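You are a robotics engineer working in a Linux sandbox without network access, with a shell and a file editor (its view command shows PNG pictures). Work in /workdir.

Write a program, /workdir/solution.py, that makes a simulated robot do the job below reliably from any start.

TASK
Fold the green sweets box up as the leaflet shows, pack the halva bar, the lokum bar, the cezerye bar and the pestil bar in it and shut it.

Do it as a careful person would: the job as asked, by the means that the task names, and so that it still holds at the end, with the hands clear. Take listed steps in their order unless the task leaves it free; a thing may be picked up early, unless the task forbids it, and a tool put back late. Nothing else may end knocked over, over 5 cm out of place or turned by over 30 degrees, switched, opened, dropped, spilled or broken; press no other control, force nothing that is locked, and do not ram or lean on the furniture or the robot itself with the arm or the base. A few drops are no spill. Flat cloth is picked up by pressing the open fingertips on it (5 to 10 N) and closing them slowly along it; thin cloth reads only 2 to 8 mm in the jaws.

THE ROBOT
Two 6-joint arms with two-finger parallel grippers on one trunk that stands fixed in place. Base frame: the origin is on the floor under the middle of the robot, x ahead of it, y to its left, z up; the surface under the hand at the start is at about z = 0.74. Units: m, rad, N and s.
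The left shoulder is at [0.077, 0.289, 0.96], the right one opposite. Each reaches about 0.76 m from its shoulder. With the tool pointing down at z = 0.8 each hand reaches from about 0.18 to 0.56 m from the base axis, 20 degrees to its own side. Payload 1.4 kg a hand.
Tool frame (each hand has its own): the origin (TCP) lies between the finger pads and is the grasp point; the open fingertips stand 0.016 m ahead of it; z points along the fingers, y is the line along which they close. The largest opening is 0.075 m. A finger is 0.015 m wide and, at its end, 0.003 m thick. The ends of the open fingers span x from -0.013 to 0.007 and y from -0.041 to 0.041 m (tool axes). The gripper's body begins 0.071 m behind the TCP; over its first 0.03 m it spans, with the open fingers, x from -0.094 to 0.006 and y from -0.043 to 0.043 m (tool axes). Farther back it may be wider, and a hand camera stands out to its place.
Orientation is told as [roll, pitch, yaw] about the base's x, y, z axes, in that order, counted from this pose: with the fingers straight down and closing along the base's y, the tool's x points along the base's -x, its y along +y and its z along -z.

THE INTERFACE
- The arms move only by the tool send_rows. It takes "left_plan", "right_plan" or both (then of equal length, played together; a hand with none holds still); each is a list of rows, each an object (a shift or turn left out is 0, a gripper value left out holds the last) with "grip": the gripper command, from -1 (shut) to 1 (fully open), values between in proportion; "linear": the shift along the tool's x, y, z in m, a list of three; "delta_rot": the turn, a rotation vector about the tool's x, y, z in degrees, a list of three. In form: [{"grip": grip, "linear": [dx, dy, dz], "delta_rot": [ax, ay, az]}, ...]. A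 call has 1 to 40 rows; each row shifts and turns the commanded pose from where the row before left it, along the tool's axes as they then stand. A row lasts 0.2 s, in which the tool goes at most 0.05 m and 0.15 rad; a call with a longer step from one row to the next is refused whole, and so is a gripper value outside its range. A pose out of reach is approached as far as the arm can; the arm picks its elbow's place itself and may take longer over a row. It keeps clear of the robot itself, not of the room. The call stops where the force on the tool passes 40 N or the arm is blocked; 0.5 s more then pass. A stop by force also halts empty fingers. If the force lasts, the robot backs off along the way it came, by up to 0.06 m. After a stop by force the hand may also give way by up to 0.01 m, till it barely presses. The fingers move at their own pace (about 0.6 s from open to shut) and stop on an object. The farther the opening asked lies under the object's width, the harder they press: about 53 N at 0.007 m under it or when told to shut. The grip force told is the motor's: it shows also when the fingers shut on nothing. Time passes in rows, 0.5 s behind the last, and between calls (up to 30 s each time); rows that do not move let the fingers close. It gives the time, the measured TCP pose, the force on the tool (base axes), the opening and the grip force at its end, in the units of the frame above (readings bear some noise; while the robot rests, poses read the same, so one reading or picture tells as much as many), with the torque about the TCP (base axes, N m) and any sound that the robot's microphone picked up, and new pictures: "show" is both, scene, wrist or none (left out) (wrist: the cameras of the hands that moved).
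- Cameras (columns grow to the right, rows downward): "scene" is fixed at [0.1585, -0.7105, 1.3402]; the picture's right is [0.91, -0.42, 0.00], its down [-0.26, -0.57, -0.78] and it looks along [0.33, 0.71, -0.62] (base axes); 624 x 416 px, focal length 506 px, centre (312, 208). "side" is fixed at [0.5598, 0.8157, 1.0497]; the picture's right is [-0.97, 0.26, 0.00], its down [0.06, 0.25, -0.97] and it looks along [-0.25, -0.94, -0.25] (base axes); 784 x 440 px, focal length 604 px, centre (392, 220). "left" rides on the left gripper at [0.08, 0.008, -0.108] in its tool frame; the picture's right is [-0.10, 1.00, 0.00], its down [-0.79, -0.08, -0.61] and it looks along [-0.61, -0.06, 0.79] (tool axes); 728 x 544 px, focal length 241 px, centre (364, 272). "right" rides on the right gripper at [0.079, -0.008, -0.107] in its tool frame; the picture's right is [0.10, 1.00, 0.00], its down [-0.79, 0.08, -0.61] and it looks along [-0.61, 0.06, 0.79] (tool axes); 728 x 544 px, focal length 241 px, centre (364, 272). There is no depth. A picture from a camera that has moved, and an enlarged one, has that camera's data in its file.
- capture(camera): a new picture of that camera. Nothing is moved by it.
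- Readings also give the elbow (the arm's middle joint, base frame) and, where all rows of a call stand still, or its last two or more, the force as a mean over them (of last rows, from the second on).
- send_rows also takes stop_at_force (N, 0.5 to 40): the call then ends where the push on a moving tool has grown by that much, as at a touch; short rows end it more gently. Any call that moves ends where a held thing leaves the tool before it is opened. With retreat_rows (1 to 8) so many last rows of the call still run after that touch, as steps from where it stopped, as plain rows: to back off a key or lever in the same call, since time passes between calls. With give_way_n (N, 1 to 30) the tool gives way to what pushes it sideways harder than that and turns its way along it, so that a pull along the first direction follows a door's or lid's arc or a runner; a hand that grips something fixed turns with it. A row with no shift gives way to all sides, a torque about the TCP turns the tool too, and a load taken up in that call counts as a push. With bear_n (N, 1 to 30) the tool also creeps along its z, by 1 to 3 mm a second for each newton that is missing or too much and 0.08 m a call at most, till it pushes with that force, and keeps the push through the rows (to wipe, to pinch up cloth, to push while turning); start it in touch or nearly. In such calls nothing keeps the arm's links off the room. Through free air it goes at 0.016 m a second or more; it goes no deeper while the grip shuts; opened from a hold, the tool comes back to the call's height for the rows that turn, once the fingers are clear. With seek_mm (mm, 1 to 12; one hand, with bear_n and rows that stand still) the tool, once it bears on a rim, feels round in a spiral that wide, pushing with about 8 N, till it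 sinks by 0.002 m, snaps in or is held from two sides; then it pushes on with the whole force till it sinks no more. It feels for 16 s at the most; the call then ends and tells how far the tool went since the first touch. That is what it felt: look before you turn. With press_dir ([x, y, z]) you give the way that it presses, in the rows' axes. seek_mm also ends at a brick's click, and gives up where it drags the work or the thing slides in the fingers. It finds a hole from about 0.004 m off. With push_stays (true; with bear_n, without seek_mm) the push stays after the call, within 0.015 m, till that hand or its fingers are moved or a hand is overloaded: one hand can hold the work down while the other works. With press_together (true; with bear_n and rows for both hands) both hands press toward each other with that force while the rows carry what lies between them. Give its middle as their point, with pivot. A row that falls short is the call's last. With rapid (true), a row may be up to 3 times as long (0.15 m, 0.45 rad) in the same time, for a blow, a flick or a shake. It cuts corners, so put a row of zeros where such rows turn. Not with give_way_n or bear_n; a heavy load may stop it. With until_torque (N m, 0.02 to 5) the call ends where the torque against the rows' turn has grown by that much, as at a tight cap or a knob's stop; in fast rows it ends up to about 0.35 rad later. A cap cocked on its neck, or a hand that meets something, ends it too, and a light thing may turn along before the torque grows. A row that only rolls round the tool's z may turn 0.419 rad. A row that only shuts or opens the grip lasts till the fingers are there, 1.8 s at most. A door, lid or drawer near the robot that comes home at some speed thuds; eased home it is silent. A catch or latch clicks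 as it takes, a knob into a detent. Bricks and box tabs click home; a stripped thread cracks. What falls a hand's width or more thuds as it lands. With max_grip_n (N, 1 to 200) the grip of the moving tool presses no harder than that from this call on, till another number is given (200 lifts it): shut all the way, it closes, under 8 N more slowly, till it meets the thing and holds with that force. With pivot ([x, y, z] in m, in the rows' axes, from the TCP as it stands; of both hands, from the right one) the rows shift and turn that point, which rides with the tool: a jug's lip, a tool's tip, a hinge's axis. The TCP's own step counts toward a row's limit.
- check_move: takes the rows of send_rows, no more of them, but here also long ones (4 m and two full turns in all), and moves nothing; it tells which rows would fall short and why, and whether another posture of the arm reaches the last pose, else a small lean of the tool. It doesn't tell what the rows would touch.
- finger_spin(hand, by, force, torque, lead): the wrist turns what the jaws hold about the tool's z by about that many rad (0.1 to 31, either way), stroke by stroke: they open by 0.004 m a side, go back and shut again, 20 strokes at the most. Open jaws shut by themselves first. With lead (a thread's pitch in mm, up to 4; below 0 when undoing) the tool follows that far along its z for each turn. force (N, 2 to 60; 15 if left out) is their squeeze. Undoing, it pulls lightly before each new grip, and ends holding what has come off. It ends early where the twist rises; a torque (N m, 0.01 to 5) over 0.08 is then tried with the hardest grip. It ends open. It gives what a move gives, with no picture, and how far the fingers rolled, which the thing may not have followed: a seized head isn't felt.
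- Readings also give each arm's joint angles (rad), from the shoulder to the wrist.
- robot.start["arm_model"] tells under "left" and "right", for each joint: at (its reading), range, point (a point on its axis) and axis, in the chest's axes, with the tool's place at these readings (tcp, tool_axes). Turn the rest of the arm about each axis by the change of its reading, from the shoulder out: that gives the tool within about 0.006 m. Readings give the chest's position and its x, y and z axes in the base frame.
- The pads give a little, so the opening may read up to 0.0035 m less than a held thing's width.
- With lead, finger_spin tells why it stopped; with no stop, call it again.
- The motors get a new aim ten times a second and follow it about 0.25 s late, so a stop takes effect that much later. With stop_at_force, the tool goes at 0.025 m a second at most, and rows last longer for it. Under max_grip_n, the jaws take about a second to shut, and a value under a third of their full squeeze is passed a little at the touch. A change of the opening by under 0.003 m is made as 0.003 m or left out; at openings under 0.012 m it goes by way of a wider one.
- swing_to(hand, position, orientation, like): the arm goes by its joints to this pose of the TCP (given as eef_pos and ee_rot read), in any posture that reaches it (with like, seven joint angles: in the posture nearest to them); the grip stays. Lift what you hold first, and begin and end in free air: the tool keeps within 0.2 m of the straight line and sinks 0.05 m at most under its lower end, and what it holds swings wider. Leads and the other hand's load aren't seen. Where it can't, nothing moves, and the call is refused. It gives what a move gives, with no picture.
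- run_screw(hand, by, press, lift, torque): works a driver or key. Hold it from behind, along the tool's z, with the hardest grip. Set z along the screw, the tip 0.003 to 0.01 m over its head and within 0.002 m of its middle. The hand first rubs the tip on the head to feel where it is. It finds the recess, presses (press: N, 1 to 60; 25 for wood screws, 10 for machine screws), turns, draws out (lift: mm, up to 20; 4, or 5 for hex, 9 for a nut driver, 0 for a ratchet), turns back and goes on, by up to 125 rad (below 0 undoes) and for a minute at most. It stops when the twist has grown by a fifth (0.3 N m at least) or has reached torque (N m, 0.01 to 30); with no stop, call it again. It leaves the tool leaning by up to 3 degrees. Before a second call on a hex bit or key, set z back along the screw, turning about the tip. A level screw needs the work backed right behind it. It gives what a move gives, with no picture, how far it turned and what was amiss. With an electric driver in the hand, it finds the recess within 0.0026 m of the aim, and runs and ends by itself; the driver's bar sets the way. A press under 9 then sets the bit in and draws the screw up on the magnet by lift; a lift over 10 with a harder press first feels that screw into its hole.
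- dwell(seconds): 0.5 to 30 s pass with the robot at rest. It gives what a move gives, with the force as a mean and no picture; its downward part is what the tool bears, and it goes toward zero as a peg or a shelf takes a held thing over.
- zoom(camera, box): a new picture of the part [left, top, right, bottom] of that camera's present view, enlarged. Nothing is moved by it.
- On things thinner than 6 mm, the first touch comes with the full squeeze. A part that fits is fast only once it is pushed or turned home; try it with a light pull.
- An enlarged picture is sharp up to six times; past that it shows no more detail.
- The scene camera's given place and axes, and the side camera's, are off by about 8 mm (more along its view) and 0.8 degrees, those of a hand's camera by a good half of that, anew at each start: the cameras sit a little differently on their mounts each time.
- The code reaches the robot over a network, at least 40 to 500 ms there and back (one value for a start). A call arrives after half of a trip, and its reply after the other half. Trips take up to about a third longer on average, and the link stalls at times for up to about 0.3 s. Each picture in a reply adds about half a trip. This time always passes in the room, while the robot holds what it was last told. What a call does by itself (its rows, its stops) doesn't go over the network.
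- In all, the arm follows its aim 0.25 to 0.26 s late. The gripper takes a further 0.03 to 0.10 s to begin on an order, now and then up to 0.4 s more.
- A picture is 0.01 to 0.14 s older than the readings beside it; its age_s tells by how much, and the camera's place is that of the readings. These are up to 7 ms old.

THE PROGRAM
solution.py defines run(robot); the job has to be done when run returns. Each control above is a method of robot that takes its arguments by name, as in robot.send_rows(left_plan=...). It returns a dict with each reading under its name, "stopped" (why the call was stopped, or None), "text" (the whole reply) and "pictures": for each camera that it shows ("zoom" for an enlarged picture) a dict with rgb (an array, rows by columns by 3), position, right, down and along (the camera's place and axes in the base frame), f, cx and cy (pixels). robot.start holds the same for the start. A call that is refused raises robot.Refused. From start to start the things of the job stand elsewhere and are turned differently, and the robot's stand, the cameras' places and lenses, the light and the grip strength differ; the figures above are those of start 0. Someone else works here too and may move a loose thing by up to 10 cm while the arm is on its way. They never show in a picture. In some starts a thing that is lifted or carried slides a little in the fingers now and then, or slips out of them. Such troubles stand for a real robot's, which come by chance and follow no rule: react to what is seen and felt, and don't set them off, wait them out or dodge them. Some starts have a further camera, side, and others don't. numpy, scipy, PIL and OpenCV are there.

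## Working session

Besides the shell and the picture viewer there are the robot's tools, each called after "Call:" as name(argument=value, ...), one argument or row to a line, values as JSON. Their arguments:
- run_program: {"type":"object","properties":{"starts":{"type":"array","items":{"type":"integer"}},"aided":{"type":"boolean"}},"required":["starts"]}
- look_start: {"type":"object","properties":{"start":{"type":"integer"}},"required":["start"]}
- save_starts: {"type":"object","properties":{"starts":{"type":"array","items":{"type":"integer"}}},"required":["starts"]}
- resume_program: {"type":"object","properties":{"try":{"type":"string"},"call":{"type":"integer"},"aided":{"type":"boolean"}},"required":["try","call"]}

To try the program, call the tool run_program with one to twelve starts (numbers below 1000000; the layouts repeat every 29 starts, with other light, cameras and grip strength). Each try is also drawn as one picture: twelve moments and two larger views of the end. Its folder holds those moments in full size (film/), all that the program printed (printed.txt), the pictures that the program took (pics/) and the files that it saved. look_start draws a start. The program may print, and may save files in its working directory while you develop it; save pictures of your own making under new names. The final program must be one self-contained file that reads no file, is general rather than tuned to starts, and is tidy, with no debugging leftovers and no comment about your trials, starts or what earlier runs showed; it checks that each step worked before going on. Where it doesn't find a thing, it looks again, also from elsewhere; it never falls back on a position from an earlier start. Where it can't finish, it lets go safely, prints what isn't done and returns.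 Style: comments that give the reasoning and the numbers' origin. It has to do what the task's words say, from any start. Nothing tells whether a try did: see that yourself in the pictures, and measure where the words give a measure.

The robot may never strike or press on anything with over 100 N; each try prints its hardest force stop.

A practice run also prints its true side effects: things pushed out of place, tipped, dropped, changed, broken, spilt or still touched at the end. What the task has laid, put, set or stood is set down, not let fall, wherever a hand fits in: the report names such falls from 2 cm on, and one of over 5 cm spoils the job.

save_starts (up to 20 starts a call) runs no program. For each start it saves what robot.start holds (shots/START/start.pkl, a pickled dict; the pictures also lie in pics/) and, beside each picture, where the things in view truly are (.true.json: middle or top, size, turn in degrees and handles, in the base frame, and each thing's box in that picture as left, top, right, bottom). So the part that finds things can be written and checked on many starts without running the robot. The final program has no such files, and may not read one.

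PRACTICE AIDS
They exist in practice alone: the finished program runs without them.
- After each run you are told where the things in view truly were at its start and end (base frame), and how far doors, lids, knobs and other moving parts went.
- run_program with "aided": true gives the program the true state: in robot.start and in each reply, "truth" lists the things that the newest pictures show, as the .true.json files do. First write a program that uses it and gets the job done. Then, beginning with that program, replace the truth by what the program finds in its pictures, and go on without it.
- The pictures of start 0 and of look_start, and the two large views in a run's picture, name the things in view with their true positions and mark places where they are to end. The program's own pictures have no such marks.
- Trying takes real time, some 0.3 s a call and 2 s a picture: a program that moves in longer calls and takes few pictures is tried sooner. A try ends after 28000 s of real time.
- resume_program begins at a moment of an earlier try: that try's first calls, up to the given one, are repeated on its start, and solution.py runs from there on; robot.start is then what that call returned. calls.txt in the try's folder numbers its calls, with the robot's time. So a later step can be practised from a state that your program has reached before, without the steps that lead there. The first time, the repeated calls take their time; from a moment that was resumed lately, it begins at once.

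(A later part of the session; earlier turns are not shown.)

View /tmp/m.png

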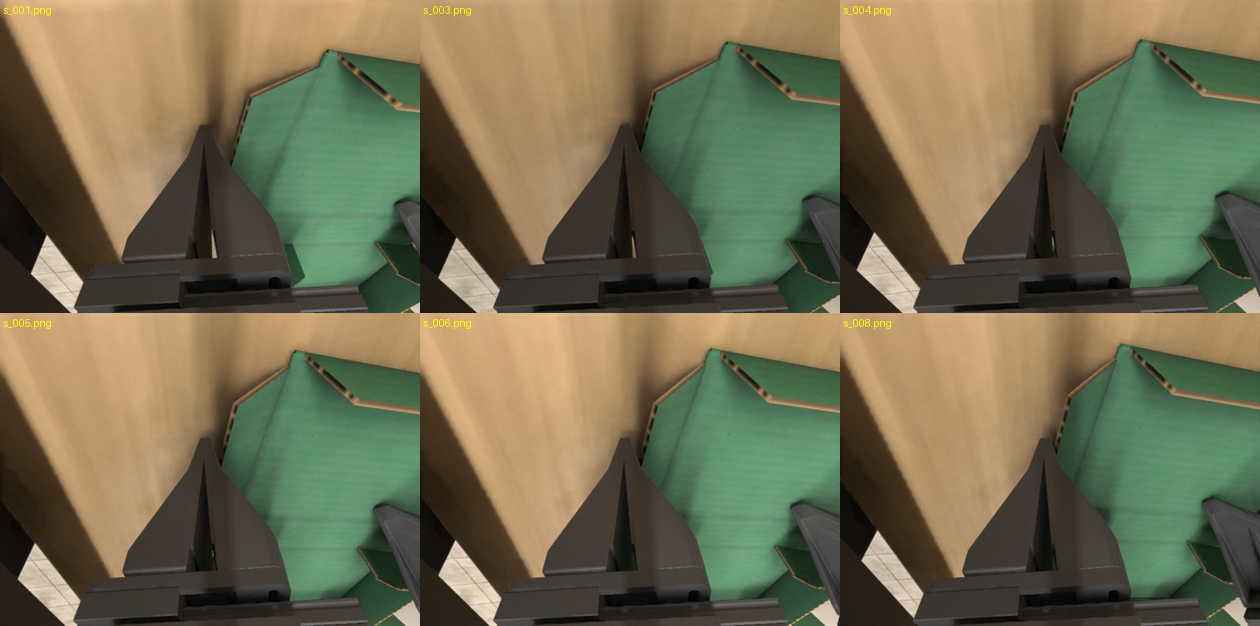

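```bash
cd /workdir/dev; wc -l base.py model.py kin.py core.py plan.py eye.py fold.py job.py dbg.py x.py; cat base.py model.py
```

```text
   12 base.py
  205 model.py
  113 kin.py
  303 core.py
  222 plan.py
   41 eye.py
  381 fold.py
   66 job.py
   27 dbg.py
   91 x.py
 1461 total
import numpy as np, cv2, time, pickle, itertools, re
from scipy.spatial.transform import Rotation as Rot
from scipy.sparse.csgraph import dijkstra
R0=np.diag([-1.,1.,-1.])
def rot_of(rpy): return Rot.from_euler('xyz',rpy).as_matrix()@R0
def rpy_of(R): return Rot.from_matrix(R@R0).as_euler('xyz')
def rv(v): return Rot.from_rotvec(v).as_matrix()
def lg(R): return Rot.from_matrix(R).as_rotvec()
def Rz(d): return rv([0,0,np.radians(d)])
def Ry(d): return rv([0,np.radians(d),0])
def Rx(d): return rv([np.radians(d),0,0])
def apply(R, v): return (R @ np.asarray(v)[..., None])[..., 0]
# ---------------------------------------------------------------- the blank
CARD = 0.003
def _mirror(half):
    return half + [(-x, y) for x, y in reversed(half)]
def _panels():
    P = {}
    def add(name, parent, pivot, axis, outline):
        P[name] = dict(parent=parent, pivot=np.array([*pivot, 0.]) / 1000, axis=np.array([*axis, 0.]),
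                       outline=np.array(outline, float) / 1000)
    add('base', None, (0, 0), (1, 0), _mirror([(96.5, -66.6), (96.5, -63.1), (96.5, 63.1), (96.5, 66.6)]))
    add('front', 'base', (0, -66.6), (-1, 0), _mirror([(96.5, -66.6), (98, -73), (98, -111.5), (93.5, -111.5)]))
    add('top', 'front', (0, -111.5), (-1, 0), _mirror([(93.5, -111.5), (93.5, -118.3)]))
    add('inner', 'top', (0, -118.3), (-1, 0), _mirror([(93.5, -118.3), (90, -159.9), (70.7, -159.9), (68, -162.9), (38, -162.9), (35.2, -159.9)]))
    add('back', 'base', (0, 66.6), (1, 0), _mirror([(96.5, 66.6), (96.5, 111.5), (92.5, 111.5)]))
    add('lid', 'back', (0, 111.5), (1, 0), _mirror([(92.5, 111.5), (92.5, 118.4), (92.5, 227.4), (92.5, 234.5), (87.3, 234.5)]))
    add('flap', 'lid', (0, 234.5), (1, 0), _mirror([(87.3, 234.5), (75.5, 271)]))
    for tag, s in (('+', 1), ('-', -1)):
        def side(points):
            return [(s * x, y) for x, y in points]
        add('side' + tag, 'base', (s * 96.5, 0), (0, -s), side([(96.5, -63.1), (100.5, -63.1), (139.2, -63.1), (141.5, -63.1), (141.5, 63.1), (139.2, 63.1), (100.5, 63.1), (96.5, 63.1)]))
        add('fear' + tag, 'side' + tag, (0, -63.1), (-1, 0), side([(100.5, -63.1), (139.2, -63.1), (139.2, -100.8), (129.2, -120.6), (100.5, -120.6)]))
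        add('bear' + tag, 'side' + tag, (0, 63.1), (1, 0), side([(100.5, 63.1), (139.2, 63.1), (139.2, 95.3), (129.7, 114.6), (100.5, 114.6)]))
        add('wing' + tag, 'lid', (s * 91.8, 0), (0, -s), side([(92.5, 118.4), (99.5, 119.6), (106, 123.5), (114.7, 132.8), (121.6, 143), (129.1, 158), (129.1, 213), (92.5, 227.4)]))
    return P
PANELS = _panels()
NAMES = list(PANELS)
HINGES = NAMES[1:]
SLOTS = [np.array([(s * 35, -57.3), (s * 72, -57.3), (s * 72, -62.6), (s * 35, -62.6)]) / 1000 for s in (1, -1)]

def _edges(step=0.005):
    """Sample points on the outlines: panel, place, tangent, outward normal, cut (True) or crease."""
    rows = []
    rings = [(i, PANELS[n]['outline'], 1) for i, n in enumerate(NAMES)] + [(0, s, -1) for s in SLOTS]
    keys = [set() for _ in NAMES]
    for i, ring, _ in rings:
        for a, b in zip(ring, np.roll(ring, -1, 0)):
            keys[i].add(frozenset((tuple(a), tuple(b))))
    for i, ring, sense in rings:
        nxt = np.roll(ring, -1, 0)
        sense *= np.sign(np.sum(ring[:, 0] * nxt[:, 1] - ring[:, 1] * nxt[:, 0]))
        for a, b in zip(ring, nxt):
            length = np.linalg.norm(b - a)
            if length < 0.0055:
                continue
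            t = (b - a) / length
            other = [j for j in range(len(NAMES)) if j != i and frozenset((tuple(a), tuple(b))) in keys[j]]
            n = max(1, int(length / step))
            for u in (np.arange(n) + 0.5) / n:
                rows.append((i, *(a + u * (b - a)), *t, sense * t[1], -sense * t[0], other[0] if other else -1))
    rows = np.array(rows)
    z = np.zeros((len(rows), 1))
    return rows[:, 0].astype(int), np.c_[rows[:, 1:3], z], np.c_[rows[:, 3:5], z], np.c_[rows[:, 5:7], z], rows[:, 7].astype(int)
E_PANEL, E_POINT, E_TAN, E_OUT, E_OTHER = _edges()

def _label_map():
    lab = np.full((1000, 640), -1, np.int16)
    for i, n in enumerate(NAMES):
        cv2.fillPoly(lab, [np.round((PANELS[n]['outline'] + [0.16, 0.2]) * 2000 * 16).astype(np.int32)], i, shift=4)
    for s in SLOTS:
        cv2.fillPoly(lab, [np.round((s + [0.16, 0.2]) * 2000 * 16).astype(np.int32)], -1, shift=4)
    return lab
LABELS = _label_map()

def axis_turn(axis, angle):
    x, y, z = axis
    K = np.array([[0, -z, y], [z, 0, -x], [-y, x, 0]])
    return np.eye(3) + np.sin(angle) * K + (1 - np.cos(angle)) * K @ K

class Box:
    """Pose of the floor panel (its mid-plane) and the 14 crease angles in degrees."""
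    def __init__(self, pos, R, angles=None):
        self.pos, self.R = np.array(pos, float), np.array(R, float)
        self.ang = dict.fromkeys(HINGES, 0.0)
        self.ang.update(angles or {})
    def copy(self, **angles):
        return Box(self.pos, self.R, {**self.ang, **angles})
    def with_(self, angles):
        return Box(self.pos, self.R, {**self.ang, **angles})
    @property
    def yaw(self):
        return np.degrees(np.arctan2(self.R[1, 0], self.R[0, 0]))
    def frames(self):
        Rs, ts = [self.R], [self.pos]
        for n in HINGES:
            p = PANELS[n]
            j = NAMES.index(p['parent'])
            Q = axis_turn(p['axis'], np.radians(self.ang[n]))
            Rs.append(Rs[j] @ Q)
            ts.append(ts[j] + Rs[j] @ (p['pivot'] - Q @ p['pivot']))
        return np.array(Rs), np.array(ts)
    def at(self, x, y, z=0.0, panel='base'):
        """Base-frame place of a point given in mm in the flat blank's axes, riding on a panel."""
        Rs, ts = self.frames()
        i = NAMES.index(panel)
        return ts[i] + Rs[i] @ (np.array([x, y, z]) / 1000)
    def local(self, P):
        return (np.asarray(P) - self.pos) @ self.R * 1000

def first_hit(frames, eye, rays):
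    """For rays from eye: the parameter and the panel of the nearest hit (inf and -1 for none)."""
    best, who = np.full(len(rays), np.inf), np.full(len(rays), -1)
    for i, (R, t) in enumerate(zip(*frames)):
        o, d = (eye - t) @ R, rays @ R
        with np.errstate(divide='ignore', invalid='ignore'):
            s = np.nan_to_num(-o[2] / d[:, 2], nan=-1, posinf=-1, neginf=-1)
        ij = np.clip((o[:2] + s[:, None] * d[:, :2] + [0.16, 0.2]) * 2000 + 0.5, 0, [639, 999]).astype(int)
        hit = (LABELS[ij[:, 1], ij[:, 0]] == i) & (s > 0) & (s < best)
        best[hit], who[hit] = s[hit], i
    return best, who

class View:
    """A picture with its camera; R's columns are the camera's right, down and along."""
    def __init__(self, pic):
        self.rgb = np.asarray(pic['rgb'])
        self.pos = np.array(pic['position'], float)
        self.R = Rot.from_matrix(np.array([pic['right'], pic['down'], pic['along']], float).T).as_matrix()
        self.f, self.c = float(pic['f']), np.array([pic['cx'], pic['cy']], float) - 0.5
        self.size = np.array(self.rgb.shape[1::-1])
        self._feat, self.balls = None, (np.zeros((0, 3)), np.zeros(0))
    def hidden(self, P):
        """Whether an arm is in the way of each point."""
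        c, r = self.balls[0] - self.pos, self.balls[1] + 0.003
        far = np.linalg.norm(c, axis=1) > r + 0.03
        c, r, d = c[far], r[far], np.linalg.norm(P - self.pos, axis=1, keepdims=True)
        along = (P - self.pos) / d @ c.T
        return np.any((along > 0) & (along < d) & (np.sum(c * c, 1) - along ** 2 < r * r), 1)
    def project(self, P):
        q = (np.asarray(P) - self.pos) @ self.R
        return self.c + self.f * q[..., :2] / np.maximum(q[..., 2:], 1e-3), q[..., 2]
    def rays(self, uv):
        uv = np.asarray(uv, float)
        return np.concatenate([(uv - self.c) / self.f, np.ones(uv.shape[:-1] + (1,))], -1) @ self.R.T
    def on_plane(self, uv, z):
        d = self.rays(uv)
        return self.pos + d * ((z - self.pos[2]) / d[..., 2:])
    @property
    def feat(self):
        """Per pixel: greenness (card about 0.25, wood under -0.05, grey 0) and log brightness."""
        if self._feat is None:
            im = cv2.GaussianBlur(self.rgb.astype(np.float32), (0, 0), 0.7)
            r, g, b = im[..., 0], im[..., 1], im[..., 2]
            green = np.minimum(g - r, 2 * (g - b) + 0.15 * g) / (g + r + 12)
            self._feat = np.dstack([green, np.log(g + 6)])
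        return self._feat
    def sample(self, uv):
        uv = uv.astype(np.float32)
        return cv2.remap(self.feat, uv[..., 0], uv[..., 1], cv2.INTER_LINEAR, borderMode=cv2.BORDER_REPLICATE)

def visible_edges(box, view):
    """Outline samples that the view can see, each on the card's face that looks at the camera."""
    Rs, ts = frames = box.frames()
    R, t = Rs[E_PANEL], ts[E_PANEL]
    mid = t + np.einsum('nij,nj->ni', R, E_POINT)
    ray = mid - view.pos
    dist = np.linalg.norm(ray, axis=1)
    facing = -np.einsum('ni,ni->n', R[:, :, 2], ray) / dist
    flat = E_POINT + np.sign(facing)[:, None] * [0, 0, CARD / 2]
    P = t + np.einsum('nij,nj->ni', R, flat)
    uv, depth = view.project(P)
    tan = view.project(P + 0.001 * np.einsum('nij,nj->ni', R, E_TAN))[0] - uv
    out = view.project(P + 0.001 * np.einsum('nij,nj->ni', R, E_OUT))[0] - uv
    normal = np.c_[tan[:, 1], -tan[:, 0]] / (np.linalg.norm(tan, axis=1, keepdims=True) + 1e-9)
    normal *= np.sign(np.sum(normal * out, 1))[:, None]
    ok = (depth > 0.03) & (np.abs(facing) > 0.1) & np.all((uv > 3) & (uv < view.size - 4), 1)
    # A crease counts only where it is a silhouette: its two panels show opposite faces.
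    Ro = Rs[E_OTHER]
    ok &= (E_OTHER < 0) | (np.sign(facing) != np.sign(-np.einsum('ni,ni->n', Ro[:, :, 2], ray)))
    inside = t + np.einsum('nij,nj->ni', R, flat - 0.0015 * E_OUT)
    s, who = first_hit(frames, view.pos, inside - view.pos)
    ok &= ((s > 0.995) | (who == E_PANEL)) & ~view.hidden(P)
    px_per_m = view.f / np.maximum(depth, 0.03)
    behind = first_hit(frames, view.pos, view.rays(uv + normal * (0.0022 * px_per_m)[:, None]))[1]
    # Where the cut side of the card shows, it is a brown line even against green.
    cut_shows = (E_OTHER < 0) * np.maximum(0, -np.einsum('nij,nj,ni->n', R, E_OUT, ray) / dist) * CARD * px_per_m
    k = np.flatnonzero(ok)
    return dict(k=k, flat=flat[k], uv=uv[k], normal=normal[k], scale=px_per_m[k], behind=behind[k], cut=cut_shows[k])

def find_edges(view, e, reach):
    """Along each sample's normal, the nearest clear end of the green face within reach (m)."""
    n = len(e['k'])
    if n == 0:
        return np.zeros(0), np.zeros(0)
    half = np.maximum(reach * e['scale'], 3.0)
    N = int(np.clip(half.max(), 6, 60))
    step = np.maximum(half / N, 0.5)
    s = np.arange(-N - 3, N + 4)[None] * step[:, None]
    uv = e['uv'][:, None] + s[..., None] * e['normal'][:, None]
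    tan = np.c_[-e['normal'][:, 1], e['normal'][:, 0]][:, None] * np.maximum(1, 0.0007 * e['scale'])[:, None, None]
    F = (view.sample(uv) + view.sample(uv + tan) + view.sample(uv - tan)) / 3
    g, lum = F[..., 0], F[..., 1]
    inner, outer = (g[:, 1:-5] + g[:, :-6]) / 2, np.minimum(g[:, 5:-1], g[:, 6:])
    drop = (g[:, 1:-5] + g[:, 2:-4] - g[:, 4:-2] - g[:, 5:-1]) / 2
    shade = np.abs(lum[:, 1:-5] + lum[:, 2:-4] - lum[:, 4:-2] - lum[:, 5:-1]) / 2
    on_green = ((e['behind'] >= 0) & (e['cut'] < 1.0))[:, None]
    score = np.where(on_green, np.maximum(drop, 0.4 * shade * (outer > 0.1)), drop) * (inner > 0.1)
    s = s[:, 3:-3]
    score *= (np.abs(s) <= half[:, None]) & np.all((uv > 0) & (uv < view.size - 1), 2)[:, 3:-3]
    peak = np.zeros_like(score, bool)
    peak[:, 1:-1] = (score[:, 1:-1] >= score[:, :-2]) & (score[:, 1:-1] > score[:, 2:]) & (score[:, 1:-1] > 0.04)
    j = np.clip(np.argmax(peak * np.minimum(score, 0.15) * (1.2 - np.abs(s) / half[:, None]), 1), 1, score.shape[1] - 2)
    i = np.arange(n)
    a, b, c = score[i, j - 1], score[i, j], score[i, j + 1]
    offset = s[i, j] + step * np.clip(0.5 * (a - c) / np.minimum(a - 2 * b + c, -1e-6), -0.5, 0.5)
    return offset, peak[i, j] * np.minimum(1, b / 0.12)
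```

```bash
cd /workdir/dev; cat kin.py core.py
```

```text
# ---------------------------------------------------------------- arm kinematics
JOINTS = [0, 1, 3, 4, 5, 6]
class Chain:
    """The six turning joints of one arm, from robot.start['arm_model']."""
    def __init__(self, start, hand):
        m = start['arm_model'][hand]
        chest = np.array(start['chest position'], float)
        self.q0 = np.array(m['at'])[JOINTS]
        self.lo, self.hi = np.array(m['range'])[JOINTS].T
        self.point = np.array(m['point'])[JOINTS] + chest
        self.axis = np.array(m['axis'])[JOINTS]
        self.axis /= np.linalg.norm(self.axis, axis=1, keepdims=True)
        self.tcp = np.array(m['tcp']) + chest
        self.R = Rot.from_matrix(np.array(m['tool_axes']).T).as_matrix()
        # With all joints at zero the arm stands upright, which gives the link lengths.
        p, R, points, axes = self.links(np.zeros(6))
        wrist = np.array([points[5, 0], points[4, 1], points[4, 2]])
        self.side = np.sign(axes[0, 2])
        self.foot, self.shoulder, self.wrist = points[0], points[1], (wrist - p) @ R
        fore = points[3] - points[2]
        self.lengths = points[2, 2] - points[1, 2], np.hypot(fore[0], fore[2]), wrist[2] - points[3, 2]
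        self.crook = np.arctan2(fore[0], fore[2])
    def links(self, q):
        """The tool's place and axes, and a point on each joint's axis and that axis, for (arrays of) joint angles."""
        R, t, points, axes = np.tile(np.eye(3), q.shape[:-1] + (1, 1)), np.zeros(q.shape[:-1] + (3,)), [], []
        for j, (p, a) in enumerate(zip(self.point, self.axis)):
            points.append(R @ p + t)
            axes.append(R @ a)
            Q = axis_turn(a, (q - self.q0)[..., j, None, None])
            R, t = R @ Q, t + apply(R, p - Q @ p)
        return R @ self.tcp + t, R @ self.R, np.stack(points, -2), np.stack(axes, -2)
    def fk(self, q):
        return self.links(q)[:2]
    def jac(self, q):
        p, R, points, axes = self.links(q)
        return p, R, np.concatenate([np.cross(axes, p[..., None, :] - points), axes], -1).swapaxes(-1, -2)
    def loaded(self, q, push):
        """The command at which the soft joints, standing at q, exert a force and torque."""
        return q + apply(self.jac(q)[2].swapaxes(-1, -2), push) / STIFF
    def ik(self, p, R):
        """Joint angles for (arrays of) poses in closed form, the room to the nearest joint limit or
        to a stretched elbow (rad, below 0: out of reach), and elbow, wrist hinge and wrist."""
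        upper, fore, hand = self.lengths
        wrist = p + R @ self.wrist
        d = wrist - self.foot
        yaw = np.arctan2(d[..., 1], d[..., 0])
        out = np.stack([np.cos(yaw), np.sin(yaw), 0 * yaw], -1)
        across, up = np.cross(UP, out), 0 * out + UP
        def dot(a, b):
            return np.sum(a * b, -1)
        def ray(angle):
            return np.sin(angle)[..., None] * out + np.cos(angle)[..., None] * up
        x, y, z = R[..., 0], R[..., 1], R[..., 2]
        pitch = np.arctan2(dot(z, out), z[..., 2]) % (2 * np.pi)
        q5 = np.arccos(np.clip(self.side * dot(z, across), -1, 1))
        q6 = np.arctan2(-self.side * dot(y, ray(pitch + np.pi / 2)), dot(x, ray(pitch + np.pi / 2)))
        hinge = wrist - hand * ray(pitch)
        shoulder = self.foot * [1, 1, 0] + (self.shoulder[0] - self.foot[0]) * out + self.shoulder[2] * up
        a, b = dot(hinge - shoulder, out), (hinge - shoulder)[..., 2]
        cos = (a * a + b * b - upper ** 2 - fore ** 2) / (2 * upper * fore)
        bend = np.arccos(np.clip(cos, -1, 1))
        q2 = np.arctan2(a, b) - np.arctan2(fore * np.sin(bend), upper + fore * np.cos(bend))
        q3 = bend - self.crook
        q = np.stack([self.side * yaw, q2, q3, pitch - q2 - q3, q5, q6], -1)
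        room = np.minimum(np.minimum(q - self.lo, self.hi - q).min(-1), np.minimum(bend - 0.35, 4 * (0.94 - cos) + 0.1))
        room = np.minimum(room, np.sin(q5) - 0.35)
        return q, room, np.stack([shoulder + upper * ray(q2), hinge, wrist, wrist - 0.07 * ray(pitch + np.pi / 2), shoulder,
                                  hinge - 0.19 * ray(q2 + q3)], -2)
UP = np.array([0.0, 0.0, 1.0])
STIFF = np.array([80., 80., 80., 10., 10., 10.])

# ---------------------------------------------------------------- shapes for keeping clear
def _finger_balls():
    """Balls (x, y from the pad, z, radius; mm) that fill one finger, a triangular plate."""
    balls = []
    for z, x0, x1, r in ((14.6, -4, 4.8, 1.4), (11, -7.5, 4.8, 1.7), (6, -11.5, 4.8, 2.2), (0, -16, 4.5, 2.8), (-8, -22, 4.5, 3.6),
                         (-17, -29, 4.5, 4.5), (-28, -38, 4, 6), (-41, -50, 2, 9), (-58, -80, -1, 14)):
        for x in np.linspace(x0, x1, int((x1 - x0) / (1.6 * r + 4)) + 2):
            balls.append((x, r + 0.05 * (16 - z), z, r))
    return balls + [(x, 26, -66, 10) for x in (-84, -60, -36, -14, 2)]
FINGER = np.array(_finger_balls()) / 1000
PALM = np.array([(x, y, -88, 19) for x in (-80, -56, -32, -8) for y in (-30, 0, 30)]
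                + [(-44, 0, z, 32) for z in (-110, -135, -160, -185)] + [(-82, 0, -112, 20)]
                + [(x, 0, -126, 8) for x in (0, 20, 40, 60)] + [(90, 0, -120, 21)]) / 1000

def hand_balls(opening):
    f = FINGER + [0, opening / 2, 0, 0]
    return np.r_[f, f * [1, -1, 1, 1], PALM]

def arm_balls(p, R, joints, opening):
    """Centres (poses x balls x 3) and radii of the hand, the wrist and the forearm."""
    b = hand_balls(opening)
    elbow, hinge, wrist, motor, shoulder, kink = joints.transpose(1, 0, 2)
    arm = np.stack([wrist, (wrist + motor) / 2, motor, (motor + hinge) / 2] + [hinge + u * (kink - hinge) for u in (0, 0.25, 0.5, 0.75, 1)]
                   + [(kink + elbow) / 2] + [elbow + u * (shoulder - elbow) for u in (0, 0.2, 0.4, 0.6)], 1)
    return np.concatenate([p[:, None] + b[:, :3] @ R.transpose(0, 2, 1), arm], 1), np.r_[b[:, 3], ARM_RADII]

def block_gap(centres, radii, block):
    """Distance of each ball from a block given by its middle, axes and half sizes."""
    middle, R, half = block
    d = np.abs((centres - middle) @ R) - half
    return np.linalg.norm(np.maximum(d, 0), axis=-1) + np.minimum(d.max(-1), 0) - radii

def ball_gap(a, ra, b, rb):
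    """Least distance between two sets of balls, for each pose."""
    d2 = np.sum(a * a, -1)[:, :, None] + np.sum(b * b, -1)[:, None] - 2 * a @ b.transpose(0, 2, 1)
    return (np.sqrt(np.maximum(d2, 0)) - ra[:, None] - rb).min((1, 2))
def block(middle, half, R=np.eye(3)):
    return np.array(middle, float), R, np.array(half, float)
TRUNK = {'plate': block((0, 0, 0.835), (0.155, 0.45, 0.048)), 'column': block((0, 0, 0.4), (0.137, 0.16, 0.4)), 'post': block((0, 0, 1.2), (0.04, 0.04, 0.35)),
         'left': block((0.07, 0.3, 0.94), (0.06, 0.06, 0.07)), 'right': block((0.07, -0.3, 0.94), (0.06, 0.06, 0.07))}
ARM_RADII = np.array([36, 36, 41, 42, 51, 46, 46, 50, 54, 58, 62, 54, 50, 50]) / 1000
ARM_BALLS = len(ARM_RADII)
# ---------------------------------------------------------------- hands
HANDS = ('left', 'right')
TABLE = 0.74
TIP = np.array([0.0, 0.0, 0.016])
PEAK = np.array([0.006, 0.0, 0.0155])
OPEN = 0.075

def carried(pose, before, after):
    """Poses that have moved with the box."""
    Q = after.R @ before.R.T
    return after.pos + (pose[0] - before.pos) @ Q.T, Q @ pose[1]

class Key:
    """One step of a hand, for one variant or an array of them: the true pose, the jaws' opening, the state of the
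    box then, and the force and torque that the hand exerts. `loads` lists (force, tool point at which it acts)."""
    def __init__(self, p, R, opening=0.0, box=None, loads=(), ask=None):
        self.p, self.R, self.opening, self.box = p, R, opening, box
        self.ask = opening if ask is None else ask
        self.cost = 0.0
        self.into = None          # the way into a panel that resists with an unknown force
        self.least = 0.0          # the opening under which the jaws have missed what they should hold
        self.push = np.zeros(p.shape[:-1] + (6,))
        for force, point in loads:
            self.push[..., :3] += force
            self.push[..., 3:] += np.cross(apply(R, point), force)
    def one(self):
        key = Key(self.p[0], self.R[0], self.opening, self.box, ask=self.ask)
        key.push, key.into, key.least = self.push[0], self.into, self.least
        return key
    def plus(self, force):
        key = Key(self.p, self.R, self.opening, self.box, [(force, TIP)], self.ask)
        key.push += self.push
        return key
    def carried(self, before, after):
        """The same step when the box is at another place."""
        key = Key(*carried((self.p, self.R), before, after), self.opening, after.with_(self.box.ang), ask=self.ask)
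        key.push = (self.push.reshape(-1, 3) @ before.R @ after.R.T).reshape(self.push.shape)
        return key
    def off(self, shift, opening=None, box=None):
        """The same pose, shifted and without load."""
        return Key(self.p + shift, self.R, self.opening if opening is None else opening, box or self.box)

class Hand:
    def __init__(self, start, name):
        self.name, self.chain = name, Chain(start, name)
        self.q = self.chain.q0.copy()
        self.slack = np.zeros(6)      # side of the gear play that each joint rests on, -1 to 1
        self.read(start)
        self.cmd = self.q.copy()      # joint angles of the commanded pose
        self.sense = np.zeros(6)      # side of the friction band that the command is on
        self.band = np.array([[-6, -25, -26, -14, -10, -11], [6, 25, 10, 17, 10, 11]]) / 1000
        self.aim = self.q.copy()      # joint angles wanted at the end of the last move
        self.push = np.zeros(6)       # force and torque about the TCP that it is to exert
        self.opening = OPEN
        self.holds = None             # the panel that it presses on the table
        self.err = np.zeros(24)
    def read(self, r):
        self.stands_at(np.array(r[self.name + '_eef_pos'], float), rot_of(r[self.name + '_ee_rot']), np.array(r[self.name + '_joint angles'], float)[JOINTS])
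        self.force = np.array(r[self.name + '_ft_force'], float)
        self.width = float(r[self.name + '_grip_width'])
    def stands_at(self, p_read, R_read, q):
        """The pose is told more finely than the joint angles, so these are fitted to it."""
        self.p_read, self.R_read = p_read, R_read
        p, R, J = self.chain.jac(q)
        q = q + np.linalg.solve(J.T @ J + 1e-5 * np.eye(6), J.T @ np.r_[p_read - p, lg(R_read @ R.T)])
        self.travel = np.abs(q - self.q)
        self.slack = np.clip(self.slack + (q - self.q) / 0.012, -1, 1)
        self.q = q
    def true(self, q=None, err=None, slack=None):
        q = self.q if q is None else q
        e = self.err if err is None else err
        slack = self.slack if slack is None else slack
        p, R = self.chain.fk(q + e[:6] + e[6:12] * slack)
        return p + e[12:15] + R @ e[18:21], rv(e[15:18]) @ R
    def camera(self, err=None):
        e = self.err if err is None else err
        p, R = self.true(err=e)
        Q = rv(e[21:24])
        return p + R @ (PEAK + Q @ (self.eye[0] - PEAK)), R @ Q @ self.eye[1]
    def key(self, q=None):
        s = Key(*self.true(q), self.width, ask=self.opening)
        s.push = self.push
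        return s
    def tip(self, point=TIP):
        p, R = self.true()
        return p + R @ point
    def solve(self, p, R, slack):
        """Joint readings at which the hand truly has this pose."""
        e = self.err
        shift = e[:6] + e[6:12] * slack
        q, room, _ = self.chain.ik(p - e[12:15] - R @ e[18:21], rv(-e[15:18]) @ R)
        return q - shift, room
    def command(self, q, sense, push):
        lo, hi = self.band
        q = self.chain.loaded(q, push) if np.any(push) else q
        return np.clip(q + (lo + hi) / 2 + sense * (hi - lo) / 2, self.chain.lo + 0.01, self.chain.hi - 0.01)
    def told(self, p, R, push):
        """Roughly the pose that is commanded when the hand truly has this one."""
        return self.chain.fk(self.command(self.solve(p, R, 0)[0], 0, push))
    def learn(self, before):
        """A move against next to no force shows how far each joint trails its command."""
        miss = self.aim - self.q
        for j in np.flatnonzero((np.abs(self.sense) == 1) & (((self.q - before) * self.sense > 0.004) | (miss * self.sense > 0))):
            self.band[int(self.sense[j] > 0), j] += 0.5 * np.clip(miss[j], -0.012, 0.012)
        middle, half = np.clip(self.band.mean(0), -0.04, 0.04), np.clip((self.band[1] - self.band[0]) / 2, 0.002, 0.05)
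        self.band = np.array([middle - half, middle + half])
    def follow(self, poses, pushes):
        """Commands that lead the hand through true poses, each a friction band ahead of the joints."""
        out, slack = [], self.slack.copy()
        if not np.any(self.push):
            self.aim = self.q
        for i, (p, R) in enumerate(poses):
            q, room = self.solve(p, R, slack)
            if room < 0:
                note('out of reach', self.name, np.round(p, 3), round(room, 3))
            slack = np.clip(slack + (q - self.aim) / 0.012, -1, 1)
            self.sense = np.clip(self.sense + (q - self.aim) / 0.002, -1, 1)
            self.aim = q
            self.push = np.array(pushes[i], float)
            out.append(self.command(q, self.sense, self.push))
        return out
    def rows(self, commands):
        out = []
        for q in commands:
            (p0, Ra), (p1, Rb) = self.chain.fk(self.cmd), self.chain.fk(q)
            w = lg(Ra.T @ Rb)
            n = int(max(np.linalg.norm(p1 - p0) / 0.049, np.linalg.norm(w) / 0.148)) + 1
            for i in range(n):
                out.append({'linear': ((Ra @ rv(w * i / n)).T @ (p1 - p0) / n).tolist(), 'delta_rot': np.degrees(w / n).tolist()})
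            self.cmd = q
        return out

def between(a, b, point=TIP, step=0.02, turn=6.0, least=1):
    """Poses from a (left out) to b that move the given tool point along a straight line."""
    (pa, Ra), (pb, Rb) = a, b
    ta, tb, w = pa + Ra @ point, pb + Rb @ point, lg(Rb @ Ra.T)
    n = max(least, int(max(np.linalg.norm(tb - ta) / step, np.degrees(np.linalg.norm(w)) / turn)) + 1)
    out = []
    for u in np.arange(1, n + 1) / n:
        R = rv(u * w) @ Ra
        out.append((ta + u * (tb - ta) - R @ point, R))
    return out

def pose_at(P, R, point=TIP):
    return np.asarray(P, float) - R @ point, R

class World:
    """The robot and one Kalman filter over the box, both arms' errors and the fixed cameras' errors."""
    NB = 4 + len(HINGES)
    def __init__(self, robot):
        self.robot, self.last = robot, robot.start
        self.hands = {h: Hand(robot.start, h) for h in HANDS}
        self.fixed = {c: View(p) for c, p in robot.start['pictures'].items() if c not in HANDS}
        self.cam_err = {c: np.zeros(6) for c in self.fixed}
        sd = [0.05, 0.05, 0.002, 0.3] + [0.002] * len(HINGES)
        self.slot = {}
        for h, hand in self.hands.items():
            v = View(robot.start['pictures'][h])
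            hand.eye = hand.mount = (v.pos - hand.p_read) @ hand.R_read, hand.R_read.T @ v.R
            self.slot[h] = slice(len(sd), len(sd) + 24)
            sd += [0.015, 0.015, 0.02, 0.035, 0.035, 0.035] + [0.004, 0.003, 0.003, 0.008, 0.008, 0.012] + LOCAL_SD + [0.004] * 3 + [0.007] * 3
        for c in self.fixed:
            self.slot[c] = slice(len(sd), len(sd) + 6)
            sd += [0.01] * 3 + [0.012] * 3
        self.P = np.diag(np.square(sd))
        self.box, self.things = None, {}
    def took(self, r):
        self.last = r
        for h, hand in self.hands.items():
            hand.read(r)
            keep = np.exp(-np.linalg.norm(hand.travel) / 0.6)
            k = np.arange(12, 18) + self.slot[h].start
            hand.err[12:18] *= keep
            self.P[k] *= keep
            self.P[:, k] *= keep
            self.P[k, k] += (1 - keep ** 2) * np.square(LOCAL_SD)
        return r
    def play(self, commands, opening=None, rest=2, **options):
        plans = {h: self.hands[h].rows(c) for h, c in commands.items()}
        for h, w in (opening or {}).items():
            w = np.atleast_1d(w)
            self.hands[h].opening = w[-1]
            plans[h] = plans.get(h) or [{} for _ in w]
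            for i, width in enumerate(w):
                plans[h][i * len(plans[h]) // len(w)]['grip'] = float(np.clip(2 * width / OPEN - 1, -1, 1))
        n = max(map(len, plans.values())) + rest
        for i in range(0, n, 40):
            part = {h + '_plan': [dict(row) for row in (p + [{'linear': [0, 0, 0]}] * n)[i:min(n, i + 40)]] for h, p in plans.items()}
            r = self.took(self.robot.send_rows(**part, **options))
            if any(w in r['text'] for w in ('click','thud','crack')): note('SOUND',[l for l in r['text'].split('\n') if any(w in l for w in ('click','thud','crack'))],[k for k in r if 'sound' in k])
            self.slipped = 'left the tool' in (r['stopped'] or '')
            # A row that falls short does no harm if the arm catches up by the last one.
            short = ' '.join(re.findall(r'out of reach[^:]*: row ([\d ]+)', r['text'])).split()
            if short: note('SHORT', [l[-120:] for l in r['text'].split('\n') if 'reach' in l])
            if r['stopped'] or str(min(n - i, 40)) in short:
                note('STOP', r['stopped'] and r['stopped'][:70], [r[h + '_ft_force'] for h in HANDS])
                # A stop makes the measured poses the commanded ones, so a hand that holds the box down has to press anew.
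                for h, hand in self.hands.items():
                    if r['stopped'] or h in plans:
                        push, hand.cmd, hand.aim, hand.push = hand.push, hand.q.copy(), hand.q.copy(), np.zeros(6)
                        if hand.holds and h not in plans and self.slipped:
                            self.took(self.robot.send_rows(**{h + '_plan': hand.rows(hand.follow([hand.true()] * 2, [push / 2, push]))}))
                return False
        return True
    def shift_state(self, dx):
        b = self.box
        self.box = Box(b.pos + dx[:3], axis_turn((0, 0, 1), dx[3]) @ b.R, {n: b.ang[n] + np.degrees(d) for n, d in zip(HINGES, dx[4:])})
        for h, hand in self.hands.items():
            hand.err += dx[self.slot[h]]
        for c in self.fixed:
            self.cam_err[c] += dx[self.slot[c]]
    def loosen(self, shift=0.0, turn=0.0, **angles):
        for k, s in ((0, shift), (1, shift), (3, np.radians(turn))):
            self.P[k, k] += s * s
    def unsure(self, name, angle, sd):
        k = 4 + HINGES.index(name)
        self.P[k], self.P[:, k] = 0, 0
        self.P[k, k] = np.radians(sd) ** 2
        self.box.ang[name] = angle
    def place_view(self, camera, pic):
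        """The view at its corrected place, and how that place depends on the filter's state."""
        v = View(pic)
        H = np.zeros((6, len(self.P)))
        if camera in self.hands:
            hand = self.hands[camera]
            R = v.R @ hand.mount[1].T
            hand.stands_at(v.pos - R @ hand.mount[0], R, hand.q)
            v.pos, v.R = hand.camera()
            for j in range(24):
                p, R = hand.camera(hand.err + 1e-5 * np.eye(24)[j])
                H[:, self.slot[camera].start + j] = np.r_[p - v.pos, lg(R @ v.R.T)] / 1e-5
            v.noise = [0.0003] * 3 + [0.002] * 3
        else:
            e = self.cam_err[camera]
            v.pos, v.R = self.fixed[camera].pos + e[:3], rv(e[3:]) @ self.fixed[camera].R
            H[:, self.slot[camera]] = np.eye(6)
            v.noise = [0.0003] * 3 + [0.0002] * 3
        v.H, v.camera = H, camera
        balls = [shape_of(self, h) for h in HANDS]
        v.balls = np.concatenate([b[0][0] for b in balls]), np.concatenate([b[2] for b in balls])
        return v
    def update(self, views, reaches=(0.012, 0.006, 0.003, 0.002, 0.0015)):
        H = np.vstack([np.eye(self.NB, len(self.P))] + [v.H for v in views])
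        S = H @ self.P @ H.T + np.diag(np.square([1e-5] * self.NB + sum((v.noise for v in views), [])))
        z, S_after, info = fit(self.box, views, S, reaches)
        K = self.P @ H.T @ np.linalg.inv(S)
        self.shift_state(K @ z)
        self.P -= K @ (S - S_after) @ K.T
        self.P = (self.P + self.P.T) / 2
        return info
LOCAL_SD = [0.0015] * 3 + [0.006] * 3

def fit(box, views, prior, reaches):
    """The step of the box's pose, its creases and each camera's pose that makes the outlines match."""
    nb = World.NB
    x = np.zeros(len(prior))
    stiffness = np.linalg.inv(prior)
    first = [(v.pos.copy(), v.R.copy()) for v in views]
    def place(x):
        for i, (v, (p, R)) in enumerate(zip(views, first)):
            d = x[nb + 6 * i:nb + 6 * i + 6]
            v.pos, v.R = p + d[:3], rv(d[3:]) @ R
        return Box(box.pos + x[:3], axis_turn((0, 0, 1), x[3]) @ box.R, {n: box.ang[n] + np.degrees(d) for n, d in zip(HINGES, x[4:])})
    for reach in reaches:
        b = place(x)
        Rs, ts = b.frames()
        rs, Js, ws, noises, panels, seen = [], [], [], [], [], []
        for i, v in enumerate(views):
            e = visible_edges(b, v)
            off, w = find_edges(v, e, reach)
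            m = w > 0
            k, scale = E_PANEL[e['k'][m]], e['scale'][m]
            P = ts[k] + np.einsum('nij,nj->ni', Rs[k], e['flat'][m])
            q, n = (P - v.pos) @ v.R, e['normal'][m]
            g = np.c_[n, -np.sum(n * q[:, :2], 1) / q[:, 2]] @ v.R.T    # metres across the edge per metre of the point
            J = np.zeros((len(P), len(x)))
            J[:, :3], J[:, 3] = g, np.cross(P - b.pos, g)[:, 2]
            for j, name in enumerate(HINGES):
                R, t = Rs[j + 1], ts[j + 1]
                J[:, 4 + j] = RIDES[j + 1, k] * (np.cross(P - t - R @ PANELS[name]['pivot'], g) @ (R @ PANELS[name]['axis']))
            J[:, nb + 6 * i:nb + 6 * i + 6] = -np.c_[g, np.cross(P - v.pos, g)]
            rs.append(-off[m] / scale), Js.append(J), ws.append(w[m]), noises.append(np.hypot(0.0005, 0.7 / scale))
            panels.append(k), seen.append(E_PANEL[e['k']])
        r, J, weight, noise, panel, seen = map(np.concatenate, (rs, Js, ws, noises, panels, seen))
        dx = np.zeros(len(x))
        for width in (reach, reach / 2, reach / 4, reach / 4):
            c = np.maximum(width, noise)
            w = 0.5 * weight / (1 + ((r + J @ dx) / c) ** 2) ** 2 / c ** 2
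            A = J.T @ (J * w[:, None]) + stiffness
            dx = -np.linalg.solve(A, J.T @ (w * r) + stiffness @ x)
        x += dx
    place(x)
    good = np.abs(r + J @ dx) < 1.5 * noise
    info = {n: (int(np.sum(good & (panel == i))), int(np.sum(seen == i))) for i, n in enumerate(NAMES)}
    info['all'] = int(good.sum()), len(seen)
    return x, np.linalg.inv(A), info

def _rides():
    M = np.eye(len(NAMES))
    for i, n in enumerate(NAMES[1:], 1):
        M[:, i] += M[:, NAMES.index(PANELS[n]['parent'])]
    return M
RIDES = _rides()   # RIDES[a, b] is 1 where panel b moves with crease a
```

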